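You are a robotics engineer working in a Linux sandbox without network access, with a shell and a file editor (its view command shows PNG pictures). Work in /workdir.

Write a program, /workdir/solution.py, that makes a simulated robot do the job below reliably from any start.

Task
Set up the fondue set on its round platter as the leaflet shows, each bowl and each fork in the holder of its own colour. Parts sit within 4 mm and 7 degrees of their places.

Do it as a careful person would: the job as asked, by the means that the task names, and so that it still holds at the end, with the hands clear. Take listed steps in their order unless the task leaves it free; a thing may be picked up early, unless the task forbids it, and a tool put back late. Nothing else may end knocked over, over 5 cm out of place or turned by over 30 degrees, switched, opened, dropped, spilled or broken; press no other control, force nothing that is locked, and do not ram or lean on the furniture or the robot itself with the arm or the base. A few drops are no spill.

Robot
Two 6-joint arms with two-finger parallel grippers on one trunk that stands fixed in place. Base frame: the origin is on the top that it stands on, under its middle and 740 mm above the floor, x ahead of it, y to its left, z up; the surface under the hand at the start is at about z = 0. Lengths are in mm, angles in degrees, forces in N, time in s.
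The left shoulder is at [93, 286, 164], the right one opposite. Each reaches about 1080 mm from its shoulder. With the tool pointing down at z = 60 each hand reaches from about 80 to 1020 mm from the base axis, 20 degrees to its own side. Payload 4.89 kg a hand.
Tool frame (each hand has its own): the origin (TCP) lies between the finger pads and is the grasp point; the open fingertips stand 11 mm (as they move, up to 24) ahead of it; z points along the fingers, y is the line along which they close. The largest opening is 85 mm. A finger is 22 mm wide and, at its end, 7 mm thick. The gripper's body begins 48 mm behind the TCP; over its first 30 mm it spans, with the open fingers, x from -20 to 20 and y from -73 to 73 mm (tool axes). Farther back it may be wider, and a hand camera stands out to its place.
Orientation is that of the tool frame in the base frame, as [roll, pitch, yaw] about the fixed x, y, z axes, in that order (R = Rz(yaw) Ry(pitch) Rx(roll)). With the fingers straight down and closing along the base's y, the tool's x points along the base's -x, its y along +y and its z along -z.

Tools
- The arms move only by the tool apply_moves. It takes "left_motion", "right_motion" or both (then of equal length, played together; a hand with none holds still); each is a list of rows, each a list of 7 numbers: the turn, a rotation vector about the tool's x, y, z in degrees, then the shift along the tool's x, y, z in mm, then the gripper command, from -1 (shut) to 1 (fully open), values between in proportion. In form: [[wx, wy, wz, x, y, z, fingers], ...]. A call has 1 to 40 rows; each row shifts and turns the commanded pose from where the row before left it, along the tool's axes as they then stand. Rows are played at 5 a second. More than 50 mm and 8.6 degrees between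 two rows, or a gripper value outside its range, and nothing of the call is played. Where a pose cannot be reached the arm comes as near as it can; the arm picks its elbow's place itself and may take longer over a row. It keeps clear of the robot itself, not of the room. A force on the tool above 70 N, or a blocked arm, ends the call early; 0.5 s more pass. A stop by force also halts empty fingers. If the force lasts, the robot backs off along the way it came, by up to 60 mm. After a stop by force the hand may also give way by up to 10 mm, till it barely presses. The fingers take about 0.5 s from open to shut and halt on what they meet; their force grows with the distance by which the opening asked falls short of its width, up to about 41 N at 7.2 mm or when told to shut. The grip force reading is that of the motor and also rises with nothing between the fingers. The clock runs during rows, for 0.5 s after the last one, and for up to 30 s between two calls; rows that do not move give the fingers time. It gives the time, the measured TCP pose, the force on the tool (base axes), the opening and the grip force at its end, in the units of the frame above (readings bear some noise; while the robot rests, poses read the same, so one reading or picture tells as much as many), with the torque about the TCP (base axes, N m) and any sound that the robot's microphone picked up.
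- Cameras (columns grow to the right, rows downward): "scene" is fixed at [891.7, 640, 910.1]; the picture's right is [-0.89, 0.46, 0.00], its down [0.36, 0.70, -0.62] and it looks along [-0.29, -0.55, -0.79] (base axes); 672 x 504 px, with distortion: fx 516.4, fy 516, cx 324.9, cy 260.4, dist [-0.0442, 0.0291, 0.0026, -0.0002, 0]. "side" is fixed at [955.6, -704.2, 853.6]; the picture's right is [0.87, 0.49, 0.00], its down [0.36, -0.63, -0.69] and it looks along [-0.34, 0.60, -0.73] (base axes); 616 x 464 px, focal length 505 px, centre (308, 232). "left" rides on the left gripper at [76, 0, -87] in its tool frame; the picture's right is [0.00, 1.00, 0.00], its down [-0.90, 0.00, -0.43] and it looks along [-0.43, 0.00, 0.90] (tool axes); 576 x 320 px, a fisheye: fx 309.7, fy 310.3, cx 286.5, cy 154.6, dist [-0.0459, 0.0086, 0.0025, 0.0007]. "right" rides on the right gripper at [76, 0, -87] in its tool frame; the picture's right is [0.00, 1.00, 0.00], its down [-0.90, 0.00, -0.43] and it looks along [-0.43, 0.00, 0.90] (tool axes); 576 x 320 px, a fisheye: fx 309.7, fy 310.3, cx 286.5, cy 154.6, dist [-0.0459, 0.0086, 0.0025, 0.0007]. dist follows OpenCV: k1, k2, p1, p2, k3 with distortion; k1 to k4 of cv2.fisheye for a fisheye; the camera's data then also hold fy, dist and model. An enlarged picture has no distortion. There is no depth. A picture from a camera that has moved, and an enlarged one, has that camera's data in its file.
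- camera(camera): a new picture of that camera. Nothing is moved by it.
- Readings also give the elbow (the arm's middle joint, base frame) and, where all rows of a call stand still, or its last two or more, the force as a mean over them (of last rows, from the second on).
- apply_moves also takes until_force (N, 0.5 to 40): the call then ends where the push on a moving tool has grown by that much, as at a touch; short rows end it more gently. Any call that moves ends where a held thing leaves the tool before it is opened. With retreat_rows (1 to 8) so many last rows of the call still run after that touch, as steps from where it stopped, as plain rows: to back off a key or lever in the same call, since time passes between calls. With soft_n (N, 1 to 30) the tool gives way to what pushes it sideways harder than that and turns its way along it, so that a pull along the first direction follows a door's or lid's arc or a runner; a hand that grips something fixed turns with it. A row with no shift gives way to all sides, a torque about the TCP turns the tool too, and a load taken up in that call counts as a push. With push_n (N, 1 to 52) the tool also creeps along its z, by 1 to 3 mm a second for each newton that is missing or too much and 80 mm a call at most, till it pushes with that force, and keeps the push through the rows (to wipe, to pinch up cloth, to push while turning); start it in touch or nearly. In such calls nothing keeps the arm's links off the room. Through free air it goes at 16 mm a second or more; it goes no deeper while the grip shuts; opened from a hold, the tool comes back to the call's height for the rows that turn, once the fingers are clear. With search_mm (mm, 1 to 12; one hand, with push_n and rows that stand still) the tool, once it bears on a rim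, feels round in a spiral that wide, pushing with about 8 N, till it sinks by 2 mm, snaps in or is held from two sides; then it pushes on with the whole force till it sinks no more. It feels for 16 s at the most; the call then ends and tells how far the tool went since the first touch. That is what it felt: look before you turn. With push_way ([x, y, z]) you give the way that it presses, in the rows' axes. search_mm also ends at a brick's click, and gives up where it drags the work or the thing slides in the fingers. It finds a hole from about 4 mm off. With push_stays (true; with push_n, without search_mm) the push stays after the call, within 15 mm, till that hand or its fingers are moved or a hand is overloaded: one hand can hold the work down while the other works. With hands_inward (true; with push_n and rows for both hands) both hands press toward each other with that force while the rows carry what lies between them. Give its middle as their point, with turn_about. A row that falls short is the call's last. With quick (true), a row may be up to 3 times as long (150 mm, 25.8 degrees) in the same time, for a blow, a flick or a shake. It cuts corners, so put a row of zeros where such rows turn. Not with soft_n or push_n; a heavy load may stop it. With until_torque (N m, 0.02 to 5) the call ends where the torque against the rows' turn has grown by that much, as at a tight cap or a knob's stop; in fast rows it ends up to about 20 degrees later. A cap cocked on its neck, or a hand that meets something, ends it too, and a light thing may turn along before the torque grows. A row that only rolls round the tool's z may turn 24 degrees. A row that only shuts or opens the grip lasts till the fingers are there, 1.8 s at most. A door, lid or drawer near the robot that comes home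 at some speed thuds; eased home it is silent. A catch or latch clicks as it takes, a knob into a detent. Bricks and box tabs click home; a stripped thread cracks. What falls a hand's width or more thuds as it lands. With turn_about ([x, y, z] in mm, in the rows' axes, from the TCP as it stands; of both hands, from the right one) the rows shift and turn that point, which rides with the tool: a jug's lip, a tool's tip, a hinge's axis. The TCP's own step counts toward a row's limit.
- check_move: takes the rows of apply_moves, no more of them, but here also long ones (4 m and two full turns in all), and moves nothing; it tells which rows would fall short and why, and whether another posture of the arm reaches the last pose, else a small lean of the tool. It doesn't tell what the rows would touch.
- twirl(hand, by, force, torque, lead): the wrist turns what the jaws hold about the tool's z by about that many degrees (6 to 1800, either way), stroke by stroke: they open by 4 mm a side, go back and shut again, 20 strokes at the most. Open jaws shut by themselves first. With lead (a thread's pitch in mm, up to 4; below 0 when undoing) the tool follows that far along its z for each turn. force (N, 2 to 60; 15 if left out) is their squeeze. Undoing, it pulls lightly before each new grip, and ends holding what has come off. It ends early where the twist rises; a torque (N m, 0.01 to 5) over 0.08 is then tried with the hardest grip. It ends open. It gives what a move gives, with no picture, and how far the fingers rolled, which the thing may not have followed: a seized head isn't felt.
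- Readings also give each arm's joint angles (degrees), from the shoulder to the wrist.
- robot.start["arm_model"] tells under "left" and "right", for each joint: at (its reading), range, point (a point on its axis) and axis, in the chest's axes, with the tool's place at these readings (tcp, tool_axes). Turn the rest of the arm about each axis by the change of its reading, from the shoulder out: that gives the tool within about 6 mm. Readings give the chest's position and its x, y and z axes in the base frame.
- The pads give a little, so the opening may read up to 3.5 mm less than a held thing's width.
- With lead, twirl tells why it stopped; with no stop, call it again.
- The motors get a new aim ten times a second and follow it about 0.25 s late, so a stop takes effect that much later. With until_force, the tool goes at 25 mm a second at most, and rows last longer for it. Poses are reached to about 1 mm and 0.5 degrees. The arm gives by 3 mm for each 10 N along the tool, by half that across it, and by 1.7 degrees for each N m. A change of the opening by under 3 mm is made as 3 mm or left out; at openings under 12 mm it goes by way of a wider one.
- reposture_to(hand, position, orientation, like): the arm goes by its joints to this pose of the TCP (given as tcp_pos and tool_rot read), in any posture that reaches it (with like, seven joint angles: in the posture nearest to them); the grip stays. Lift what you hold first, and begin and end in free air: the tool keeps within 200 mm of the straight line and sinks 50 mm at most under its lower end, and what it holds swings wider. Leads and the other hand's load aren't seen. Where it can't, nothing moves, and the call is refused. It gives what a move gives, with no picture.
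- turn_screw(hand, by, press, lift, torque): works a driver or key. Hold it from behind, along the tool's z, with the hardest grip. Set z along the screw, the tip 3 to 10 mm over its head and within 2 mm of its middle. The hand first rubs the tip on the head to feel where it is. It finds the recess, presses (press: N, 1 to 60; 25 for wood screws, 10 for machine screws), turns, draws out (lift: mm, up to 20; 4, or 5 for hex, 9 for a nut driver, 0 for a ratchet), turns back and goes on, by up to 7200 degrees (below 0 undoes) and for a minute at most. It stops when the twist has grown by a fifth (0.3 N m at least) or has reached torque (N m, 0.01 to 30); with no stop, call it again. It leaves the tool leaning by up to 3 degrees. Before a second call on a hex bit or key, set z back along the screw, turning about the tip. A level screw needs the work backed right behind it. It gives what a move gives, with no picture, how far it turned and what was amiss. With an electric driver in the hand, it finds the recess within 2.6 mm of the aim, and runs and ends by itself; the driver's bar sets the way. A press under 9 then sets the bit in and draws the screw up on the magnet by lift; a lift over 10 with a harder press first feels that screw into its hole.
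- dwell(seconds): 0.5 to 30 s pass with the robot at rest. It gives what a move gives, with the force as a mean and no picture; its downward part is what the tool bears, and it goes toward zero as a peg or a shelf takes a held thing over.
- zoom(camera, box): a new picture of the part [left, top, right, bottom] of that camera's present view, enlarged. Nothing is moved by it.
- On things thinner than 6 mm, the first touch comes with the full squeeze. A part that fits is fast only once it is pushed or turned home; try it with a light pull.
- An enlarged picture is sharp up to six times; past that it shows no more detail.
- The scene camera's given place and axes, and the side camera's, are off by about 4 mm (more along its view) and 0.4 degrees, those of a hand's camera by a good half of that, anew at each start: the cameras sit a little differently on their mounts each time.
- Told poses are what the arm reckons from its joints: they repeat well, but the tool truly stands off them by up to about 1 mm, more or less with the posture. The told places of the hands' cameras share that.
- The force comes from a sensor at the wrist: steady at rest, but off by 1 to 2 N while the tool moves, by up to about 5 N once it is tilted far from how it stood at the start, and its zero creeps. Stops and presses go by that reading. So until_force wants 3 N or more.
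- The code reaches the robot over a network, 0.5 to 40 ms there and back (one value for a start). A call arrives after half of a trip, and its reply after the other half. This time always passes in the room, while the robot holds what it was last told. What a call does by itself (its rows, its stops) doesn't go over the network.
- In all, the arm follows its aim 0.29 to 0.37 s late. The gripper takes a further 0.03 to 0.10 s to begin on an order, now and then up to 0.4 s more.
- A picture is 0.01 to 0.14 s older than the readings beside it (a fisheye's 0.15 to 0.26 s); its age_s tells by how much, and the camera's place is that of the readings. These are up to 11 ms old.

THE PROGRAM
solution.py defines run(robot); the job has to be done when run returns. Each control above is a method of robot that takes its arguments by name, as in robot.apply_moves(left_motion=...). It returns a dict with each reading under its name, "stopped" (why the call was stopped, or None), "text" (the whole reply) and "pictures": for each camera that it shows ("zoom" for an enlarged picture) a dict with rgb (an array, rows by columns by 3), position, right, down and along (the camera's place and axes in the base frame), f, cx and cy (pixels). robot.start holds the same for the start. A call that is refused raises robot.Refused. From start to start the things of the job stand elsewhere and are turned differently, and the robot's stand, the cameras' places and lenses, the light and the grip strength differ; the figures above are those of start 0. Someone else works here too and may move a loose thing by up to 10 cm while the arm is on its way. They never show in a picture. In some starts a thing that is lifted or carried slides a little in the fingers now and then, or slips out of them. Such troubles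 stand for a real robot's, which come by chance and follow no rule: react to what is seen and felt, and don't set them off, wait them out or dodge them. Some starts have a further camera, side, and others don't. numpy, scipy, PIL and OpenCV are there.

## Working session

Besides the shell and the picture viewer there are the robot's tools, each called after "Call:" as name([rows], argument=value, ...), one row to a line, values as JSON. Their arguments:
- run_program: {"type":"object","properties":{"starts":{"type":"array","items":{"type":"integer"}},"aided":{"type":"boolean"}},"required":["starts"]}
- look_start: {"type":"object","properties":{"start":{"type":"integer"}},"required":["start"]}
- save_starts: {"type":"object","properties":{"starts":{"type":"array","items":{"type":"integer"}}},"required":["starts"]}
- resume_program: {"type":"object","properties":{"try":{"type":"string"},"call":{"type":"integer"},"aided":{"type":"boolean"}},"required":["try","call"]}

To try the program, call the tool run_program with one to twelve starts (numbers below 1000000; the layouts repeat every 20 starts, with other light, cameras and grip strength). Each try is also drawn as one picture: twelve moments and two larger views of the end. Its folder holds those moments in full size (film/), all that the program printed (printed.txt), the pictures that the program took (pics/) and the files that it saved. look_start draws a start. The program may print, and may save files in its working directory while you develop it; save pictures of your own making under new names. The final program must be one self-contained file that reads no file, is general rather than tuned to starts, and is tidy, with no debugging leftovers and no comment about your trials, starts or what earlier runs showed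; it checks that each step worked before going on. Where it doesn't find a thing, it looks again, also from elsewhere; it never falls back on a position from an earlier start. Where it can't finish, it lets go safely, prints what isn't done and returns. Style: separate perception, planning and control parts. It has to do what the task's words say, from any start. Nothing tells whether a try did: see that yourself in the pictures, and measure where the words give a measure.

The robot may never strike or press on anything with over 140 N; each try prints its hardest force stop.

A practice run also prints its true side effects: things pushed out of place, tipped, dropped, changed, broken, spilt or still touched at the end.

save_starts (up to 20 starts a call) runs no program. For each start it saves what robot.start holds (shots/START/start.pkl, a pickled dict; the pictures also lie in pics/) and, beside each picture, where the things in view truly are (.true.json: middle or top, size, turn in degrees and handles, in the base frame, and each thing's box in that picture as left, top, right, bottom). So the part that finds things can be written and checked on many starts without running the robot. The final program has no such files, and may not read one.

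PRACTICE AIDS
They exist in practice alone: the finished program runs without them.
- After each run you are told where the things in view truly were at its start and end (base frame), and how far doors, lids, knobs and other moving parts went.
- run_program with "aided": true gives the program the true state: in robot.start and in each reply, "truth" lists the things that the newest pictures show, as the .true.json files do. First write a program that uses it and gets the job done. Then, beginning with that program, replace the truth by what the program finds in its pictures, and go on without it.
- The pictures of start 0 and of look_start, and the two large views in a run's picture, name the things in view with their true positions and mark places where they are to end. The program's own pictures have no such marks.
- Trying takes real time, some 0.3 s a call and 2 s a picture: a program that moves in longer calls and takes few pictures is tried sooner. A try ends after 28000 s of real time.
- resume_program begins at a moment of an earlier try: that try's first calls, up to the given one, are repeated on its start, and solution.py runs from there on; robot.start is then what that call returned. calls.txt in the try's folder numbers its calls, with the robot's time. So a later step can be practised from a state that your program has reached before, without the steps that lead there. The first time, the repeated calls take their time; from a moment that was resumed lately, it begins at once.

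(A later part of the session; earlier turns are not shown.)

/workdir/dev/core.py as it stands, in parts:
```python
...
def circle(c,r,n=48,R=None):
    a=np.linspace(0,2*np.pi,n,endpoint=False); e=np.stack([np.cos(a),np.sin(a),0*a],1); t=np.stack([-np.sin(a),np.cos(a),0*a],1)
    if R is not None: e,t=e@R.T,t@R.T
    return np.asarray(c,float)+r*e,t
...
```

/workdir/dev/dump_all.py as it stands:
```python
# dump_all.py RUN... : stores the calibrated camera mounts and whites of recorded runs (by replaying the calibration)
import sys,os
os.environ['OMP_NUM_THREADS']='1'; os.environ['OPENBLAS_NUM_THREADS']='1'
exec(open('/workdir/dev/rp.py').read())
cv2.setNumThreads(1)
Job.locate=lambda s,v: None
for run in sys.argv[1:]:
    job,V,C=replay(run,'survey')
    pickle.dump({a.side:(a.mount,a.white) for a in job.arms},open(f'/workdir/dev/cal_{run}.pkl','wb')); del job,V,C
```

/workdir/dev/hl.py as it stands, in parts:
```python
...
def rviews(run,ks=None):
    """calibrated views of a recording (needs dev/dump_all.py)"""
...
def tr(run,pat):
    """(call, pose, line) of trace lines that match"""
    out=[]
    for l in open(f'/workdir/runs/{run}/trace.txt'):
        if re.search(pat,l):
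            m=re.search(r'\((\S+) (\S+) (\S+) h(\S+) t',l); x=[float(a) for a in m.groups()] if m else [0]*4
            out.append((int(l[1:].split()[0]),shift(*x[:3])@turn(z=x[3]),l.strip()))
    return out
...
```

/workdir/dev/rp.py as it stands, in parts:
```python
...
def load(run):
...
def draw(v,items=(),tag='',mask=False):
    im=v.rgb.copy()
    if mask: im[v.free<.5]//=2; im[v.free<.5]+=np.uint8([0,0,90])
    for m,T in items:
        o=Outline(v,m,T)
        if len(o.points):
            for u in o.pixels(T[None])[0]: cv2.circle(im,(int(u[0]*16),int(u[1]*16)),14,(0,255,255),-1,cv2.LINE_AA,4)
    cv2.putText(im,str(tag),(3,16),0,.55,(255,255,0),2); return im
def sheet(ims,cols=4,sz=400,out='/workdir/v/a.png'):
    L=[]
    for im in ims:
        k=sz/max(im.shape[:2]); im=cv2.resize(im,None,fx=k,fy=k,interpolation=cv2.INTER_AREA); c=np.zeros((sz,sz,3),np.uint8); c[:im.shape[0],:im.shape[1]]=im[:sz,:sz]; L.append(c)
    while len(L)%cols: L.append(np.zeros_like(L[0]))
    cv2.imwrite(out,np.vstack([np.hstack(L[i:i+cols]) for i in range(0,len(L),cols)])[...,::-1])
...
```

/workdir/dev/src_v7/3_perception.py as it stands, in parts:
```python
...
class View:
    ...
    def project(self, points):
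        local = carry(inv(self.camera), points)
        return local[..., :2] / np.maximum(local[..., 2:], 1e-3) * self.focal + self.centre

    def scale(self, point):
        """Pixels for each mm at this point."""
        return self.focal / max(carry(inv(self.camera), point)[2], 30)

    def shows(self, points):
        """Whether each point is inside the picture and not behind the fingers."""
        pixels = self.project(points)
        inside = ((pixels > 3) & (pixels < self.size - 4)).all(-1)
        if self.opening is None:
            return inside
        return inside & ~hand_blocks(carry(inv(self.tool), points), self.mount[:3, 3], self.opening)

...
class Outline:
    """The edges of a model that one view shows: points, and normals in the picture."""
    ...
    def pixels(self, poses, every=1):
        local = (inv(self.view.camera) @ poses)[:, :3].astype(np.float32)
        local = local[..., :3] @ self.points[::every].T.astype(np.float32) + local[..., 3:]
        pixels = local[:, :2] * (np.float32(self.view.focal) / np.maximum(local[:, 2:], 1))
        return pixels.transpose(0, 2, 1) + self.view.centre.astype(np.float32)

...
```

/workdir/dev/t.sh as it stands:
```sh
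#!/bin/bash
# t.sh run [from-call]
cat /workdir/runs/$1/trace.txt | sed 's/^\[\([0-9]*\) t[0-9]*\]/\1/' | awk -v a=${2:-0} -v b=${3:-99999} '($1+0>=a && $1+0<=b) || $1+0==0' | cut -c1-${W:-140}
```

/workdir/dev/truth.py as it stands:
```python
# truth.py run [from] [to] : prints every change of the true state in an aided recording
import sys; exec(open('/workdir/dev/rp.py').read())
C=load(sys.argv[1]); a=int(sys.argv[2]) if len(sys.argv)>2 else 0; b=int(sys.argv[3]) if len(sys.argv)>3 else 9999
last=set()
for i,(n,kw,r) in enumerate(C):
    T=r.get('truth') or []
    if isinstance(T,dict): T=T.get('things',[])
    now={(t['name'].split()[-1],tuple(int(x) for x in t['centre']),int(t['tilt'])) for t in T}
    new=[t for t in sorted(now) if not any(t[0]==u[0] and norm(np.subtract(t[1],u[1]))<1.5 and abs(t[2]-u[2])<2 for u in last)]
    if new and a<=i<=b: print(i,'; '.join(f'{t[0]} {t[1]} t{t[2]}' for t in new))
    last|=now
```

Call:
run_program(starts=[1,3,5,8,12,17], aided=true)

```text
start 1: the program ran to its end; ended at 2016 s after 1011 calls; force stops 0; side effects: none; picture: runs/037_start1/film.png
truly, at the start (base frame, mm): fondue platter middle [530.0, 5.0, 41.0], turned 90.0 degrees; burner cup middle [423.0, -208.0, 29.0], turned 90.0 degrees; fuel gel tin middle [510.0, -205.0, 23.0], turned 90.0 degrees; burner crown middle [675.0, -410.0, 20.0], turned 90.0 degrees; trivet leg middle [680.0, 292.0, 59.0], turned 90.0 degrees; trivet leg middle [680.0, 338.0, 59.0], turned 90.0 degrees; trivet leg middle [680.0, 384.0, 59.0], turned 90.0 degrees; trivet ring middle [633.0, -255.0, 17.0], turned 90.0 degrees; fondue pan middle [475.0, -365.0, 48.0], turned 135.0 degrees; splash guard middle [465.0, 355.0, 25.0], turned 90.0 degrees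; sauce bowl middle [507.0, 214.0, 30.0], turned 90.0 degrees; fondue fork middle [629.0, 442.0, 119.0], turned 90.0 degrees; sauce bowl middle [596.0, 383.0, 30.0], turned -7.0 degrees; fondue fork middle [553.0, 442.0, 119.0], turned 90.0 degrees; sauce bowl middle [680.0, 214.0, 30.0], turned 90.0 degrees; fondue fork middle [705.0, 442.0, 119.0], turned 90.0 degrees
truly, at the end (base frame, mm): fondue platter middle [530.0, 5.0, 41.0], turned 90.0 degrees; burner cup middle [529.0, 4.0, 39.0], turned 105.0 degrees; fuel gel tin middle [528.0, 4.0, 37.0], turned 138.0 degrees; burner crown middle [530.0, 4.0, 58.0], turned 135.0 degrees; trivet leg middle [462.0, 5.0, 69.0], turned 106.0 degrees; trivet leg middle [564.0, 64.0, 69.0], turned -105.0 degrees; trivet leg middle [564.0, -54.0, 69.0], turned -49.0 degrees; trivet ring middle [528.0, 6.0, 109.0], turned 90.0 degrees; fondue pan middle [474.0, -265.0, 48.0], turned 173.0 degrees; splash guard middle [465.0, 355.0, 25.0], turned 90.0 degrees; sauce bowl middle [412.0, 4.0, 40.0], turned 36.0 degrees; fondue fork middle [629.0, 442.0, 119.0], turned 90.0 degrees; sauce bowl middle [494.0, -108.0, 40.0], turned 4.0 degrees; fondue fork middle [553.0, 442.0, 119.0], turned 90.0 degrees; sauce bowl middle [626.0, -64.0, 40.0], turned 70.0 degrees; fondue fork middle [705.0, 442.0, 119.0], turned 90.0 degrees
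tin: dropped
leg: dropped
leg: it is not where it was seen
red bowl: dropped
purple bowl: the left hand fell short by 18 mm (None)
pan: dropped
pan: the fingers do not hold it
pan: the fingers do not hold it
pan: the fingers do not hold it
pan: the fingers do not hold it
pan: the fingers do not hold it
pan: the fingers do not hold it
pan: the fingers do not hold it
GIVEN UP pan
calls 1011 sim 2016.5 cpu 576

start 3: the program ran to its end; ended at 3160 s after 1547 calls; force stops 4, the hardest at 86 N; side effects: none; picture: runs/037_start3/film.png
truly, at the start (base frame, mm): fondue platter middle [529.0, 0.0, 41.0], turned 91.0 degrees; burner cup middle [429.0, -210.0, 29.0], turned 91.0 degrees; fuel gel tin middle [516.0, -206.0, 23.0], turned 91.0 degrees; burner crown middle [732.0, -412.0, 17.0], turned -89.0 degrees; trivet leg middle [680.0, 292.0, 59.0], turned 90.0 degrees; trivet leg middle [680.0, 338.0, 59.0], turned 90.0 degrees; trivet leg middle [680.0, 384.0, 59.0], turned 90.0 degrees; trivet ring middle [640.0, -253.0, 17.0], turned 91.0 degrees; fondue pan middle [484.0, -366.0, 48.0], turned 136.0 degrees; splash guard middle [465.0, 355.0, 25.0], turned 90.0 degrees; sauce bowl middle [507.0, 214.0, 30.0], turned 90.0 degrees; fondue fork middle [629.0, 442.0, 119.0], turned 90.0 degrees; sauce bowl middle [621.0, 370.0, 30.0], turned -165.0 degrees; fondue fork middle [553.0, 442.0, 119.0], turned 90.0 degrees; sauce bowl middle [680.0, 214.0, 30.0], turned 90.0 degrees; fondue fork middle [705.0, 442.0, 119.0], turned 90.0 degrees
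truly, at the end (base frame, mm): fondue platter middle [527.0, -4.0, 41.0], turned 90.0 degrees; burner cup middle [526.0, -4.0, 39.0], turned 108.0 degrees; fuel gel tin middle [525.0, -5.0, 37.0], turned 93.0 degrees; burner crown middle [526.0, -4.0, 58.0], turned -71.0 degrees; trivet leg middle [561.0, 55.0, 69.0], turned 144.0 degrees; trivet leg middle [561.0, -63.0, 69.0], turned 28.0 degrees; trivet leg middle [459.0, -4.0, 69.0], turned -55.0 degrees; trivet ring middle [524.0, -4.0, 109.0], turned 90.0 degrees; fondue pan middle [527.0, -4.0, 144.0], turned -88.0 degrees; splash guard middle [491.0, 286.0, 25.0], turned 9.0 degrees; sauce bowl middle [409.0, -4.0, 40.0], turned -78.0 degrees; fondue fork middle [700.0, 420.0, 18.0], turned -93.0 degrees; sauce bowl middle [491.0, -116.0, 40.0], turned -142.0 degrees; fondue fork middle [569.0, -128.0, 130.0], turned -28.0 degrees; sauce bowl middle [622.0, -73.0, 40.0], turned 69.0 degrees; fondue fork middle [656.0, 2.0, 130.0], turned 60.0 degrees
leg: dropped
leg: there is no room to take hold of it
leg: it is not where it was seen
leg: there is no room to take hold of it
red bowl: the left hand fell short by 241 mm (stopped in row 5 (left hand): the held thing left the tool; the commanded pose is now the measured one)
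purple bowl: dropped
guard: dropped
guard: the fingers met something on the way down
guard: the fingers met something on the way down
guard: the fingers met something on the way down
guard: the fingers met something on the way down
guard: the fingers met something on the way down
guard: the fingers met something on the way down
guard: the fingers met something on the way down
GIVEN UP guard
yellow fork: it does not sit in its place
red fork: dropped
red fork: the left hand fell short by 44 mm (None)
red fork: the left hand fell short by 43 mm (None)
red fork: the left hand fell short by 44 mm (None)
red fork: the fingers met something on the way down
red fork: the left hand fell short by 50 mm (None)
red fork: it is not where it was seen
GIVEN UP red fork
calls 1547 sim 3160.4 cpu 872

start 5: the program ran to its end; ended at 1690 s after 796 calls; force stops 0; side effects: none; picture: runs/037_start5/film.png
truly, at the start (base frame, mm): fondue platter middle [539.0, 5.0, 41.0], turned 89.0 degrees; burner cup middle [423.0, -208.0, 29.0], turned 90.0 degrees; fuel gel tin middle [510.0, -205.0, 23.0], turned 90.0 degrees; burner crown middle [724.0, -419.0, 17.0], turned -45.0 degrees; trivet leg middle [680.0, 292.0, 59.0], turned 90.0 degrees; trivet leg middle [680.0, 338.0, 59.0], turned 90.0 degrees; trivet leg middle [680.0, 384.0, 59.0], turned 90.0 degrees; trivet ring middle [633.0, -255.0, 17.0], turned 90.0 degrees; fondue pan middle [475.0, -365.0, 48.0], turned 135.0 degrees; splash guard middle [465.0, 355.0, 25.0], turned 90.0 degrees; sauce bowl middle [507.0, 214.0, 30.0], turned 90.0 degrees; fondue fork middle [629.0, 442.0, 119.0], turned 90.0 degrees; sauce bowl middle [629.0, 302.0, 30.0], turned 87.0 degrees; fondue fork middle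 [553.0, 442.0, 119.0], turned 90.0 degrees; sauce bowl middle [680.0, 214.0, 30.0], turned 90.0 degrees; fondue fork middle [705.0, 442.0, 119.0], turned 90.0 degrees
truly, at the end (base frame, mm): fondue platter middle [543.0, -27.0, 41.0], turned 80.0 degrees; burner cup middle [542.0, -27.0, 39.0], turned 50.0 degrees; fuel gel tin middle [541.0, -26.0, 37.0], turned 97.0 degrees; burner crown middle [542.0, -27.0, 58.0], turned 10.0 degrees; trivet leg middle [574.0, 63.0, 68.0], turned -46.0 degrees; trivet leg middle [476.0, -15.0, 69.0], turned 5.0 degrees; trivet leg middle [587.0, -28.0, 29.0], turned -15.0 degrees; trivet ring middle [632.0, -260.0, 17.0], turned 90.0 degrees; fondue pan middle [474.0, -370.0, 48.0], turned 135.0 degrees; splash guard middle [465.0, 355.0, 25.0], turned 90.0 degrees; sauce bowl middle [507.0, 214.0, 30.0], turned 90.0 degrees; fondue fork middle [629.0, 442.0, 119.0], turned 90.0 degrees; sauce bowl middle [629.0, 302.0, 30.0], turned 87.0 degrees; fondue fork middle [553.0, 442.0, 119.0], turned 90.0 degrees; sauce bowl middle [680.0, 214.0, 30.0], turned 90.0 degrees; fondue fork middle [705.0, 442.0, 119.0], turned 90.0 degrees
leg: dropped
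leg: the platter is not where it was seen
leg: it is not where it was seen
leg: there is no room to take hold of it
leg: it is not where it was seen
leg: it is not where it was seen
leg: it is not where it was seen
leg: it is not where it was seen
leg: it is not where it was seen
leg: there is no room to take hold of it
leg: the left hand fell short by 56 mm (None)
leg: it is not where it was seen
leg: the left hand fell short by 28 mm (None)
leg: it is not where it was seen
leg: it is not where it was seen
leg: it is not where it was seen
GIVEN UP leg
calls 796 sim 1690.5 cpu 1114

start 8: the program ran to its end; ended at 966 s after 451 calls; force stops 0; side effects: none; picture: runs/037_start8/film.png
truly, at the start (base frame, mm): fondue platter middle [570.0, 2.0, 41.0], turned 89.0 degrees; burner cup middle [423.0, -208.0, 29.0], turned 90.0 degrees; fuel gel tin middle [510.0, -205.0, 23.0], turned 90.0 degrees; burner crown middle [718.0, -459.0, 16.0], turned 120.0 degrees; trivet leg middle [680.0, 292.0, 59.0], turned 90.0 degrees; trivet leg middle [680.0, 338.0, 59.0], turned 90.0 degrees; trivet leg middle [680.0, 384.0, 59.0], turned 90.0 degrees; trivet ring middle [633.0, -255.0, 17.0], turned 90.0 degrees; fondue pan middle [475.0, -365.0, 48.0], turned 135.0 degrees; splash guard middle [465.0, 355.0, 25.0], turned 90.0 degrees; sauce bowl middle [507.0, 214.0, 30.0], turned 90.0 degrees; fondue fork middle [629.0, 442.0, 119.0], turned 90.0 degrees; sauce bowl middle [592.0, 334.0, 30.0], turned -161.0 degrees; fondue fork middle [553.0, 442.0, 119.0], turned 90.0 degrees; sauce bowl middle [680.0, 214.0, 30.0], turned 90.0 degrees; fondue fork middle [705.0, 442.0, 119.0], turned 90.0 degrees
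truly, at the end (base frame, mm): fondue platter middle [570.0, 2.0, 41.0], turned 89.0 degrees; burner cup middle [569.0, 2.0, 39.0], turned 105.0 degrees; fuel gel tin middle [568.0, 1.0, 37.0], turned 111.0 degrees; burner crown middle [569.0, 2.0, 58.0], turned -120.0 degrees; trivet leg middle [502.0, 4.0, 69.0], turned 104.0 degrees; trivet leg middle [604.0, -57.0, 69.0], turned -16.0 degrees; trivet leg middle [612.0, 334.0, 19.0], turned 149.0 degrees; trivet ring middle [633.0, -255.0, 17.0], turned 90.0 degrees; fondue pan middle [475.0, -365.0, 48.0], turned 135.0 degrees; splash guard middle [465.0, 355.0, 25.0], turned 90.0 degrees; sauce bowl middle [507.0, 214.0, 30.0], turned 90.0 degrees; fondue fork middle [629.0, 442.0, 119.0], turned 90.0 degrees; sauce bowl middle [580.0, 341.0, 30.0], turned -167.0 degrees; fondue fork middle [553.0, 442.0, 119.0], turned 90.0 degrees; sauce bowl middle [680.0, 214.0, 30.0], turned 90.0 degrees; fondue fork middle [705.0, 442.0, 119.0], turned 90.0 degrees
leg: dropped
leg: it is not where it was seen
leg: it is not where it was seen
leg: the left hand fell short by 28 mm (None)
leg: it is not where it was seen
leg: it is not where it was seen
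leg: it is not where it was seen
leg: it is not where it was seen
GIVEN UP leg
calls 451 sim 965.5 cpu 471

start 12: the program ran to its end; ended at 4536 s after 2100 calls; force stops 0; side effects: none; picture: runs/037_start12/film.png
truly, at the start (base frame, mm): fondue platter middle [530.0, 5.0, 41.0], turned 90.0 degrees; burner cup middle [421.0, -210.0, 29.0], turned 90.0 degrees; fuel gel tin middle [508.0, -207.0, 23.0], turned 90.0 degrees; burner crown middle [706.0, -450.0, 18.0], turned 31.0 degrees; trivet leg middle [680.0, 292.0, 59.0], turned 90.0 degrees; trivet leg middle [680.0, 338.0, 59.0], turned 90.0 degrees; trivet leg middle [680.0, 384.0, 59.0], turned 90.0 degrees; trivet ring middle [654.0, -233.0, 17.0], turned 91.0 degrees; fondue pan middle [508.0, -448.0, 48.0], turned -157.0 degrees; splash guard middle [465.0, 355.0, 25.0], turned 90.0 degrees; sauce bowl middle [507.0, 214.0, 30.0], turned 90.0 degrees; fondue fork middle [629.0, 442.0, 119.0], turned 90.0 degrees; sauce bowl middle [597.0, 334.0, 30.0], turned 126.0 degrees; fondue fork middle [553.0, 442.0, 119.0], turned 90.0 degrees; sauce bowl middle [680.0, 214.0, 30.0], turned 90.0 degrees; fondue fork middle [705.0, 442.0, 119.0], turned 90.0 degrees
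truly, at the end (base frame, mm): fondue platter middle [530.0, 5.0, 41.0], turned 90.0 degrees; burner cup middle [531.0, 4.0, 39.0], turned 75.0 degrees; fuel gel tin middle [531.0, 5.0, 37.0], turned 112.0 degrees; burner crown middle [604.0, -236.0, 20.0], turned -142.0 degrees; trivet leg middle [564.0, 63.0, 69.0], turned -176.0 degrees; trivet leg middle [462.0, 5.0, 69.0], turned 60.0 degrees; trivet leg middle [564.0, -54.0, 69.0], turned -45.0 degrees; trivet ring middle [528.0, 5.0, 109.0], turned 89.0 degrees; fondue pan middle [529.0, 5.0, 144.0], turned -90.0 degrees; splash guard middle [530.0, 5.0, 186.0], turned 58.0 degrees; sauce bowl middle [413.0, 5.0, 40.0], turned -60.0 degrees; fondue fork middle [421.0, -74.0, 129.0], turned 36.0 degrees; sauce bowl middle [495.0, -107.0, 40.0], turned 34.0 degrees; fondue fork middle [562.0, -121.0, 129.0], turned 49.0 degrees; sauce bowl middle [626.0, -64.0, 40.0], turned -45.0 degrees; fondue fork middle [660.0, 11.0, 130.0], turned 60.0 degrees
crown: dropped
crown: it was not found
crown: it was not found
crown: it was not found
crown: it was not found
crown: it was not found
crown: it was not found
GIVEN UP crown
leg: dropped
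leg: there is no room to take hold of it
green bowl: dropped
purple bowl: it is not where it was seen
pan: dropped
purple fork: dropped
cup: it is not where it was seen
cup: it is not where it was seen
cup: it is not where it was seen
cup: it is not where it was seen
cup: it is not where it was seen
cup: it is not where it was seen
cup: it is not where it was seen
cup: it is not where it was seen
GIVEN UP cup
calls 2100 sim 4536.4 cpu 2998

start 17: the program ran to its end; ended at 1179 s after 573 calls; force stops 0; side effects: none; picture: runs/037_start17/film.png
truly, at the start (base frame, mm): fondue platter middle [538.0, 0.0, 41.0], turned 92.0 degrees; burner cup middle [423.0, -208.0, 29.0], turned 90.0 degrees; fuel gel tin middle [510.0, -205.0, 23.0], turned 90.0 degrees; burner crown middle [728.0, -397.0, 16.0], turned -45.0 degrees; trivet leg middle [680.0, 292.0, 59.0], turned 90.0 degrees; trivet leg middle [680.0, 338.0, 59.0], turned 90.0 degrees; trivet leg middle [680.0, 384.0, 59.0], turned 90.0 degrees; trivet ring middle [633.0, -255.0, 17.0], turned 90.0 degrees; fondue pan middle [475.0, -365.0, 48.0], turned 135.0 degrees; splash guard middle [465.0, 355.0, 25.0], turned 90.0 degrees; sauce bowl middle [507.0, 214.0, 30.0], turned 90.0 degrees; fondue fork middle [629.0, 442.0, 119.0], turned 90.0 degrees; sauce bowl middle [626.0, 385.0, 30.0], turned -93.0 degrees; fondue fork middle [553.0, 442.0, 119.0], turned 90.0 degrees; sauce bowl middle [680.0, 214.0, 30.0], turned 90.0 degrees; fondue fork middle [705.0, 442.0, 119.0], turned 90.0 degrees
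truly, at the end (base frame, mm): fondue platter middle [538.0, 0.0, 41.0], turned 92.0 degrees; burner cup middle [538.0, -1.0, 39.0], turned 106.0 degrees; fuel gel tin middle [538.0, -2.0, 37.0], turned 111.0 degrees; burner crown middle [538.0, -1.0, 58.0], turned 27.0 degrees; trivet leg middle [493.0, 156.0, 7.0], turned -90.0 degrees; trivet leg middle [471.0, -1.0, 69.0], turned 47.0 degrees; trivet leg middle [574.0, -58.0, 69.0], turned -58.0 degrees; trivet ring middle [633.0, -255.0, 17.0], turned 90.0 degrees; fondue pan middle [475.0, -365.0, 48.0], turned 135.0 degrees; splash guard middle [465.0, 355.0, 25.0], turned 90.0 degrees; sauce bowl middle [507.0, 214.0, 30.0], turned 90.0 degrees; fondue fork middle [629.0, 442.0, 119.0], turned 90.0 degrees; sauce bowl middle [626.0, 385.0, 30.0], turned -93.0 degrees; fondue fork middle [553.0, 442.0, 119.0], turned 90.0 degrees; sauce bowl middle [680.0, 214.0, 30.0], turned 90.0 degrees; fondue fork middle [705.0, 442.0, 119.0], turned 90.0 degrees
cup: dropped
leg: dropped
leg: there is no room to take hold of it
leg: it is not where it was seen
leg: the fingers do not hold it
leg: there is no room to take hold of it
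leg: there is no room to take hold of it
leg: it is not where it was seen
leg: there is no room to take hold of it
leg: the left hand fell short by 25 mm (None)
GIVEN UP leg
calls 573 sim 1179.0 cpu 550
```

```bash
cd /workdir; F='spot\|there?\|platter \|holder\|held\|free\|stock'; W=140 dev/t.sh 037_start1 | grep -A22 "DROP pan" | grep -v "there?\|spot guard\|spot .* fork" | head -22; echo; W=140 dev/t.sh 037_start3 | grep -A24 "DROP guard" | grep -v "there?\|spot .* fork" | head -14; echo;  W=140 dev/t.sh 037_start1 | grep -B6 "MISHAP purple bowl"; (python3 dev/dump_all.py 037_start1 037_start3 037_start5 > /dev/null &  python3 dev/dump_all.py 037_start8 037_start12 037_start17 >/dev/null; wait)
```

```text
689 DROP pan 10 31 (482.7 -186.3 102.5 h95.7 t0.3)
689 MISHAP pan dropped
722 stock (530.5 4.4 0.2 h-0.0 t0.0) 0.35
722   spot pan 0 (479.0 -257.1 11.6 h81.3 t0.0) 0.53 0.91
722 grip pan (450.1 -323.1 74.1 h-23.7 t0.0) 0.2
726 inspect pan (479.5 -257.3 12.0 h81.3 t0.0) [58.  56.3] 0.96
726 grip pan (450.5 -323.3 74.5 h-23.7 t0.0) -4.8
728 at grip False [-0.2 -0.1  0.2]
729   confirm (-0.1 0.1 -0.4 h-0.1 t0.1) 0.55 0.62
730 MISHAP pan the fingers do not hold it
763 stock (530.5 4.9 0.2 h-0.1 t0.0) 0.38

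652 DROP guard 19 28 (514.6 67.8 201.6 h-24.2 t0.4)
652 MISHAP guard dropped
683 stock (527.0 -4.3 -0.5 h-0.1 t0.0) 0.38
683   spot guard 0 (503.8 261.7 2.4 h-0.0 t0.0) 0.27 1.0
685 grip guard (484.4 228.2 38.3 h-30.0 t0.0) 0.0
689 inspect guard (504.7 264.5 4.2 h0.0 t0.0) [27.9 27.3] 0.99
689 grip guard (485.4 231.0 40.2 h-30.0 t0.0) -5.0
691 at grip True [ -0.6   0.2 -14.9]
691 MISHAP guard the fingers met something on the way down
722 stock (526.8 -4.3 -0.5 h-0.1 t0.0) 0.41
722   spot guard 0 (503.2 264.1 7.9 h-0.0 t0.0) 0.25 1.0

594 seat (493.2 116.9 58.1 h-87.3 t0.2) 56.93
597   held [ 0.8 -0.5 -0.2] [-0.  -0.1  0. ] 0.39 [ 0.3  0.1 -0.7] [ 1.1  3.5 -0. ] 0.48
597   platter (530.3 5.0 0.3 h0.1 t0.0) [32.  33.2]
599     gap True [ 0.7 -0.5 19.8]
602   held [-0.   1.1 -0.2] [-0. -0.  0.] 0.2 [-0.2 -0.1 -9.6] [-0.4  4.   0. ] 0.51
602   platter (530.5 5.0 0.5 h0.1 t0.0) [29.9 31.1]
603 MISHAP purple bowl the left hand fell short by 18 mm (None)
```

```bash
cd /workdir && cat > /tmp/a.py <<'E'
exec(open('/workdir/dev/hl.py').read())
ims=[]
for run,ks in(('037_start1',[724,726,729,596,600,601]),('037_start3',[687,689]),('037_start12',[])):
    V=rviews(run,set(ks)); ims+=[draw(V[k],(),k) for k in ks if k in V]
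sheet(ims,4,330)
C=load('037_start1')
for k in(598,599,600,603,728,730,731): r=C[k][2]; h='left' if k<700 else 'right'; print(k,C[k][0],r.get(h+'_grip_width'),r.get(h+'_grip_force'),r.get(h+'_force'),r.get(h+'_tcp_pos'),(r.get('text') or '')[:0])
print(C[603][1]); print(C[603][2]['text'][:600])
E
python3 /tmp/a.py
```

```text
598 apply_moves 52.9 28.2 [-1.6, -0.4, 35.2] [494.1, 117.0, 77.0] 
599 apply_moves 52.9 27.6 [0.9, -1.6, 3.8] [494.0, 117.3, 77.5] 
600 apply_moves 52.9 27.7 [0.8, -0.3, -0.7] [493.4, 118.4, 80.9] 
603 apply_moves 52.9 28.5 [-4.3, 2.8, 44.4] [493.9, 118.0, 76.7] 
728 apply_moves 20.5 0.1 [0.7, -0.7, 1.7] [450.7, -323.5, 74.3] 
730 apply_moves 6.5 29.3 [1.2, 0.2, 1.9] [450.8, -323.4, 74.4] 
731 apply_moves 6.5 29.4 [1.5, -0.2, 2.4] [450.8, -323.4, 74.4] 
{'left_motion': [[0.17061453214597233, -1.3480940299033446, -0.015579604887588592, 0.4389266439442565, -0.3254955998272635, 7.519424571428871, 0.0117647058823529], [0.1706429636126443, -1.3480904036173211, -0.015582001580819209, 0.615807538982267, -0.3029769948680041, 7.5079515105781525, 0.0117647058823529], [0.17067132963578013, -1.348086777153332, -0.015585077272009695, 0.7923621810378307, -0.28044704082975613, 7.49225343278178, 0.0117647058823529], [0.0, 0.0, 0.0, 0.0, 0.0, 0.0, 0.0117647058823529], [0.0, 0.0, 0.0, 0.0, 0.0, 0.0, 0.0117647058823529]]}
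time: 1248.8
left_tcp_pos: [493.9, 118.0, 76.7]
left_tool_rot: [179.6, 7.6, 92.8]
left_force: [-4.3, 2.8, 44.4]
left_mean force: [-5.45, 4.34, 44.1]
left_moment: [0.21, 0.78, 0.01]
left_grip_width: 52.9
left_grip_force: 28.5
left_joint angles: [16.8, 13.9, 0.0, 118.7, 135.5, 82.9, -70.3]
left_elbow: [156.0, 384.0, 577.2]
right_tcp_pos: [481.2, -479.6, 358.8]
right_tool_rot: [-180.0, -25.1, 179.8]
right_force: [1.4, -0.7, 1.0]
right_mean force: [1.17, -0.68, 0.65]
right_moment: [0.17, 0.1, -0.01]
right_grip_width: 85.3
right_grip_force: 0.1
right_joint angles: [-21.3, 3.8, 0.0, 81.8, 61.9, 98.8
```

View /workdir/v/a.png

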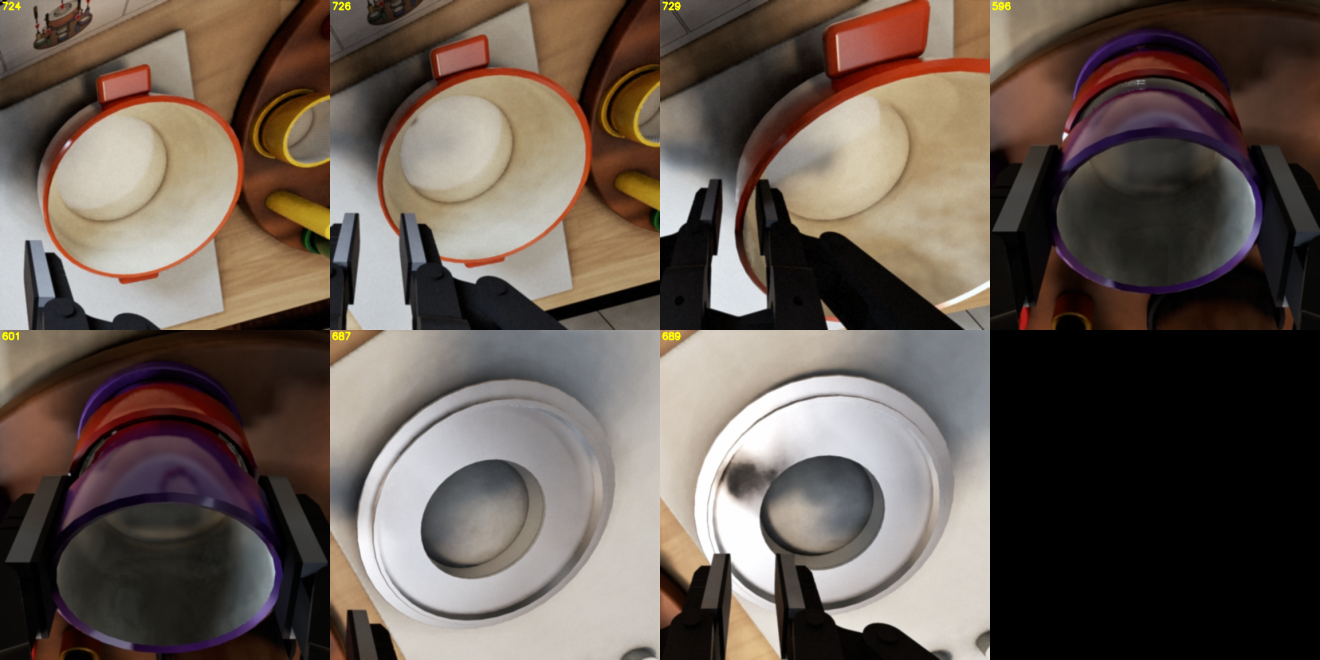

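```bash
cd /workdir && X='there?\|spot \(cup\|tin\|crown\|triv\|pan\|guard\|.* fork\|.* bowl\)\|stock\|platter \|held\|free'; W=130 dev/t.sh 037_start8 | grep -A400 "DROP leg" | grep -v "$X" | grep -v "gap\|verify\|seat\|lifted\|confirm" | head -64
```

```text
162 DROP leg 6 31 (666.6 316.4 101.7 h-34.1 t0.2)
162 MISHAP leg dropped
193   spot leg 2 (636.0 376.5 5.7 h-118.4 t73.2) 0.28 0.69
193   spot leg 3 (218.2 594.4 117.4 h-5.0 t77.0) 0.27 0.99
193   spot leg 3 (305.6 599.4 104.1 h-165.8 t59.4) 0.29 0.99
195 grip leg (256.5 589.4 156.7 h14.2 t30.8) 1.19
199 inspect leg (234.8 592.4 159.5 h11.5 t125.3) [ 6.6 28.9] 0.33
199 MISHAP leg it is not where it was seen
230   spot leg 2 (634.6 373.4 13.7 h-117.3 t75.3) 0.27 0.8
230   spot leg 2 (593.5 293.8 35.7 h62.6 t102.9) 0.29 0.8
230   spot leg 3 (306.1 599.0 67.3 h-165.0 t66.5) 0.27 0.92
232 grip leg (251.3 585.9 113.4 h15.0 t23.6) 0.75
236 inspect leg (230.1 577.1 113.4 h17.0 t118.3) [26.8  0.2] 0.38
236 MISHAP leg it is not where it was seen
267   spot leg 2 (635.5 373.9 14.6 h-120.6 t86.9) 0.35 0.62
267   spot leg 3 (307.8 581.5 119.5 h171.4 t107.7) 0.29 0.99
269 grip leg (235.9 592.3 117.1 h-8.6 t17.7) 0.2
270 MISHAP leg the left hand fell short by 28 mm (None)
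301   spot leg 2 (635.9 376.1 6.5 h-118.5 t73.7) 0.28 0.7
301   spot leg 3 (385.2 606.6 83.4 h-164.6 t56.1) 0.31 0.82
301   spot leg 3 (285.2 606.8 82.3 h-15.2 t56.2) 0.3 0.88
301   spot leg 3 (354.7 609.2 75.0 h-160.3 t45.1) 0.33 0.87
301   spot leg 3 (336.0 592.1 123.6 h173.8 t107.2) 0.28 0.99
303 grip leg (263.7 600.0 121.9 h-6.2 t17.2) 0.16
307 inspect leg (251.4 603.0 97.6 h-6.2 t72.5) [26.7 -1.7] 0.2
307 MISHAP leg it is not where it was seen
338   spot leg 2 (634.5 373.8 14.7 h-117.4 t75.5) 0.26 0.76
338   spot leg 2 (592.9 294.3 36.9 h62.1 t103.4) 0.28 0.76
338   spot leg 2 (638.8 384.7 -2.3 h-113.0 t69.1) 0.24 0.86
338   spot leg 3 (705.3 -241.8 7.5 h135.4 t39.0) 0.26 0.89
338   spot leg 3 (685.7 -305.9 11.6 h83.7 t41.2) 0.28 0.94
338 grip leg (688.8 -262.2 61.7 h83.7 t41.2) 1.05
342 inspect leg (697.1 -291.3 4.7 h84.3 t32.9) [14.1 30.5] 0.99
342 MISHAP leg it is not where it was seen
375   spot leg 2 (635.4 373.8 16.3 h-120.6 t87.3) 0.33 0.62
375   spot leg 2 (588.4 294.6 19.4 h59.0 t89.3) 0.34 0.63
375   spot leg 3 (301.9 607.6 62.9 h-161.7 t56.2) 0.29 0.99
377 grip leg (257.2 592.6 118.3 h18.3 t33.8) 0.04
381 inspect leg (232.2 577.7 116.0 h19.3 t123.5) [25.2  1.8] 0.3
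381 MISHAP leg it is not where it was seen
412   spot leg 2 (636.0 376.3 6.9 h-118.5 t73.5) 0.29 0.7
412   spot leg 3 (265.3 607.0 83.1 h-16.0 t54.5) 0.29 0.89
412   spot leg 3 (334.4 608.4 78.0 h-161.1 t47.2) 0.29 0.88
412   spot leg 3 (302.9 599.5 103.9 h-164.5 t56.1) 0.28 0.99
414 grip leg (257.1 588.6 159.3 h15.5 t34.0) 0.61
418 inspect leg (229.2 593.2 158.2 h10.6 t125.8) [ 6.3 30.3] 0.3
418 MISHAP leg it is not where it was seen
449   spot leg 2 (634.3 373.3 14.4 h-117.4 t75.5) 0.27 0.8
449   spot leg 2 (644.7 387.7 -0.5 h-121.7 t72.6) 0.26 0.86
449   spot leg 3 (305.2 599.8 67.4 h-165.0 t66.3) 0.28 0.98
449 GIVEN UP leg
```

```bash
cd /workdir && grep -h "lifted" -A1 runs/0{21,22,25,33,37}_*/trace.txt | grep -o "lifted.*" | awk '$2<10{print $2}' | sort -n | uniq -c | tr '\n' ';'; echo;  grep -h "lifted" runs/0{21,22,25,33,37}_*/trace.txt | grep -o "lifted.*" | awk '$2>=10{print int($2)}' | sort -n | uniq -c | tr '\n' ';'
```

```text
      1 1.9;      1 2.0;      3 2.3;      7 2.4;      1 2.5;      1 2.6;      3 2.7;      2 2.8;      3 2.9;      1 3.2;      2 3.8;      5 3.9;     10 4.0;      4 4.1;      1 4.2;      1 4.4;      1 4.8;      1 4.9;      3 5.2;
    111 12;     19 13;    103 14;      1 15;      5 44;     28 45;     20 53;     63 54;     77 55;     22 56;      4 57;     11 58;
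```

```bash
cd /workdir && cat >> dev/hl.py <<'E'
def crop(v,p,r=70,items=(),tag=''):
    p=np.array(p,float); u=v.project(p[None])[0]; s=v.scale(p)*r
    M=np.float32([[200/s,0,200-u[0]*200/s],[0,200/s,200-u[1]*200/s]]); im=cv2.warpAffine(v.rgb,M,(400,400))
    for m,T in items:
        o=Outline(v,m,T)
        if len(o.points):
            for w in o.pixels(T[None])[0]: cv2.circle(im,tuple(int(a) for a in M@[*w,1]),1,(0,255,255),-1)
    cv2.putText(im,str(tag),(3,16),0,.55,(255,255,0),2); return im
def crops(run,a,b,p,r=70,items=(),most=4):
    V=rviews(run,set(range(a,b+1))); L=[(k,v) for k,v in V.items() if v.shows(np.array([p],float))[0]]
    return [crop(v,p,r,items,k) for k,v in L[:most]]
E
cat > /tmp/a.py <<'E'
exec(open('/workdir/dev/hl.py').read())
n=tr('037_start17','DROP leg')[0][0]; m=tr('037_start5','DROP leg')[0][0]; print(n,m)
sheet(crops('037_start8',163,193,(612,334,19),80)+crops('037_start17',n,n+32,(493,156,7),80)+crops('037_start5',m,m+32,(560,0,30),170),4,330)
E
python3 /tmp/a.py;  X='there?\|spot \(cup\|tin\|crown\|triv\|pan\|guard\|.* fork\|.* bowl\)\|held\|free'; W=130 dev/t.sh 037_start5 | grep -A400 "DROP leg" | grep -v "$X" | grep -v "gap\|lifted\|confirm" | head -32
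```

```text
152 123
123 DROP leg 12 25 (552.3 117.7 102.7 h8.2 t0.4)
123 MISHAP leg dropped
154 stock (540.2 5.4 0.1 h-1.1 t0.0) 0.39
154   spot leg 0 (681.5 385.0 12.6 h0.0 t0.0) 0.56 1.0
154   spot leg 0 (681.7 338.9 12.6 h-0.0 t0.0) 0.57 1.0
154   spot leg 0 (681.5 385.0 12.6 h0.0 t0.0) 0.56 1.0
154   spot leg 2 (546.5 191.0 30.1 h-76.5 t90.1) 0.3 0.96
156 grip leg (681.5 382.1 79.4 h90.0 t10.0) 4.77
160 inspect leg (681.3 384.7 13.0 h-0.0 t0.0) [63.3 59.1] 1.0
160 grip leg (681.3 381.8 79.8 h90.0 t10.0) -0.23
162 at grip False [ 0.7  0.3 -0.2]
165 seat (570.6 -51.5 90.0 h-46.1 t10.1) 0.0
168   platter (539.8 4.5 -0.2 h-0.7 t0.0) [42.5 41.3]
175   platter (539.8 4.6 -0.1 h-0.8 t0.0) [38.6 43.9]
175   verify (0.0 0.3 -0.0 h-0.0 t0.0) 0.63 0.99
175 grip leg (551.6 169.6 49.8 h-76.5 t0.1) 12.23
179 inspect leg (546.2 189.7 28.0 h-76.5 t89.6) [46.3 52.4] 0.99
179 grip leg (551.3 168.5 47.9 h-76.5 t0.4) 39.51
182 at grip False [-0.9 -0.2 -0.8]
187 presented (537.0 48.0 206.9 h-37.9 t0.1) [520.7  60.7 229.7]
187 grip leg (536.8 48.1 273.4 h7.1 t0.1) 2.82
191 inspect leg (535.9 48.4 207.2 h-37.9 t0.0) [48.9 53.6] 1.0
191 grip leg (535.9 48.4 273.8 h7.1 t0.0) -2.14
193 at grip False [-0.1 -0.4 -0.3]
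198 seat (574.6 63.0 89.8 h44.3 t0.0) 0.0
201   platter (536.9 9.3 0.6 h0.2 t0.0) [4.4 0.7]
201 MISHAP leg the platter is not where it was seen
235 stock (536.4 -2.2 -0.1 h1.5 t0.0) 0.02
235   spot leg 0 (681.5 338.8 12.2 h-0.0 t0.0) 0.52 1.0
235   spot leg 2 (681.7 339.0 12.5 h0.0 t0.3) 0.53 1.0
235   spot leg 3 (575.7 -72.0 23.6 h73.8 t75.6) 0.21 0.89
235   spot leg 3 (602.5 26.9 16.4 h-104.7 t71.8) 0.23 0.96
```

View /workdir/v/a.png

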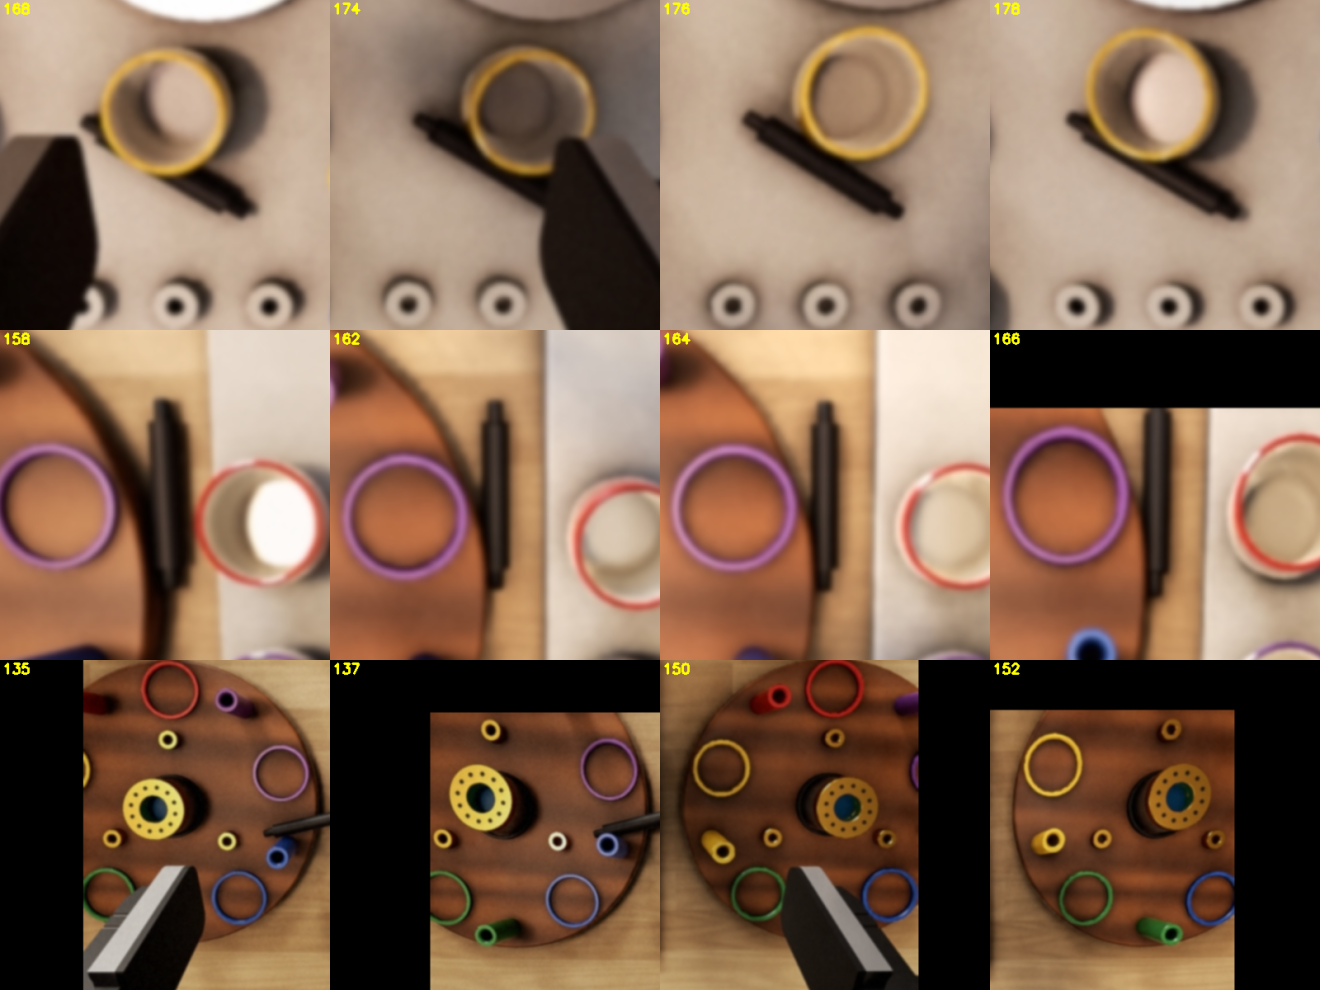

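```bash
cd /workdir && python3 dev/truth.py 037_start5 176 240 | cut -c1-170 | head; cat > /tmp/a.py <<'E'
exec(open('/workdir/dev/hl.py').read())
C=load('037_start5')
for k in range(179,202):
    n,kw,r=C[k]
    if n=='apply_moves':
        h=[h for h in('left','right') if h+'_motion' in kw][0]; print(k,h,len(kw[h+'_motion']),r[h+'_tcp_pos'],r[h+'_tool_rot'],r[h+'_force'],r[h+'_grip_width'],r['stopped'], r.get('sound',''))
E
python3 /tmp/a.py
```

```text
185 leg (556, 145, 49) t90
186 crown (542, -27, 58) t0; cup (542, -27, 39) t0; leg (576, 58, 50) t90; leg (587, -28, 29) t90; pan (474, -370, 48) t0; platter (543, -27, 41) t0; ring (632, -260, 17)
187 leg (536, 49, 253) t0
199 leg (574, 63, 97) t0
203 leg (574, 63, 68) t0
180 left 7 [551.8, 169.1, 121.5] [-180.0, 0.3, 103.5] [-0.2, 0.1, 0.7] 30.3 None 
181 left 3 [550.8, 168.5, 107.3] [-180.0, 0.3, 103.5] [-0.2, -0.2, 0.7] 30.3 None 
182 left 12 [551.3, 167.6, 48.7] [-180.0, 0.3, 103.5] [-0.7, 0.6, 1.3] 30.3 None 
184 left 4 [551.3, 167.6, 48.7] [-180.0, 0.3, 103.4] [-0.8, 0.2, 1.2] 13.6 None 
185 left 4 [551.2, 167.4, 68.6] [-180.0, 0.2, 103.5] [-0.1, 0.2, -0.7] 13.6 None 
186 left 11 [571.2, 79.7, 69.2] [-180.0, 0.3, 103.5] [-3.2, 0.9, 0.2] 13.6 None 
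187 left 27 [520.7, 60.7, 229.7] [39.2, 90.0, 1.3] [-0.4, 2.9, -1.3] 13.6 None 
188 right 29 [531.8, -27.4, 387.0] [-179.8, 0.1, -172.7] [0.1, 0.4, -0.4] 29.9 None 
190 right 11 [537.1, 47.9, 347.0] [180.0, -0.2, -173.3] [0.0, 0.0, 0.0] 29.9 None 
192 right 3 [535.6, 48.3, 333.1] [179.7, 0.2, -172.7] [0.3, 0.4, -0.1] 29.9 None 
193 right 12 [536.0, 48.0, 274.1] [-179.6, 0.0, -172.8] [0.1, 0.1, -0.1] 29.9 None 
195 right 4 [536.0, 48.2, 274.4] [-179.7, 0.0, -172.8] [0.3, 1.5, 0.3] 13.9 None 
196 left 3 [520.7, 60.4, 229.6] [37.2, 90.0, -0.8] [-0.3, 3.1, -0.5] 44.9 None 
197 left 7 [465.6, 103.8, 229.7] [41.8, 90.0, 3.8] [-0.9, 3.1, -0.6] 44.9 None 
198 left 28 [481.9, 480.2, 358.9] [180.0, -25.4, 179.8] [-0.1, -0.6, 0.7] 44.9 None 
199 right 16 [574.4, 62.9, 118.4] [-179.7, -0.2, -135.8] [0.2, 0.4, 0.0] 13.9 None 
```

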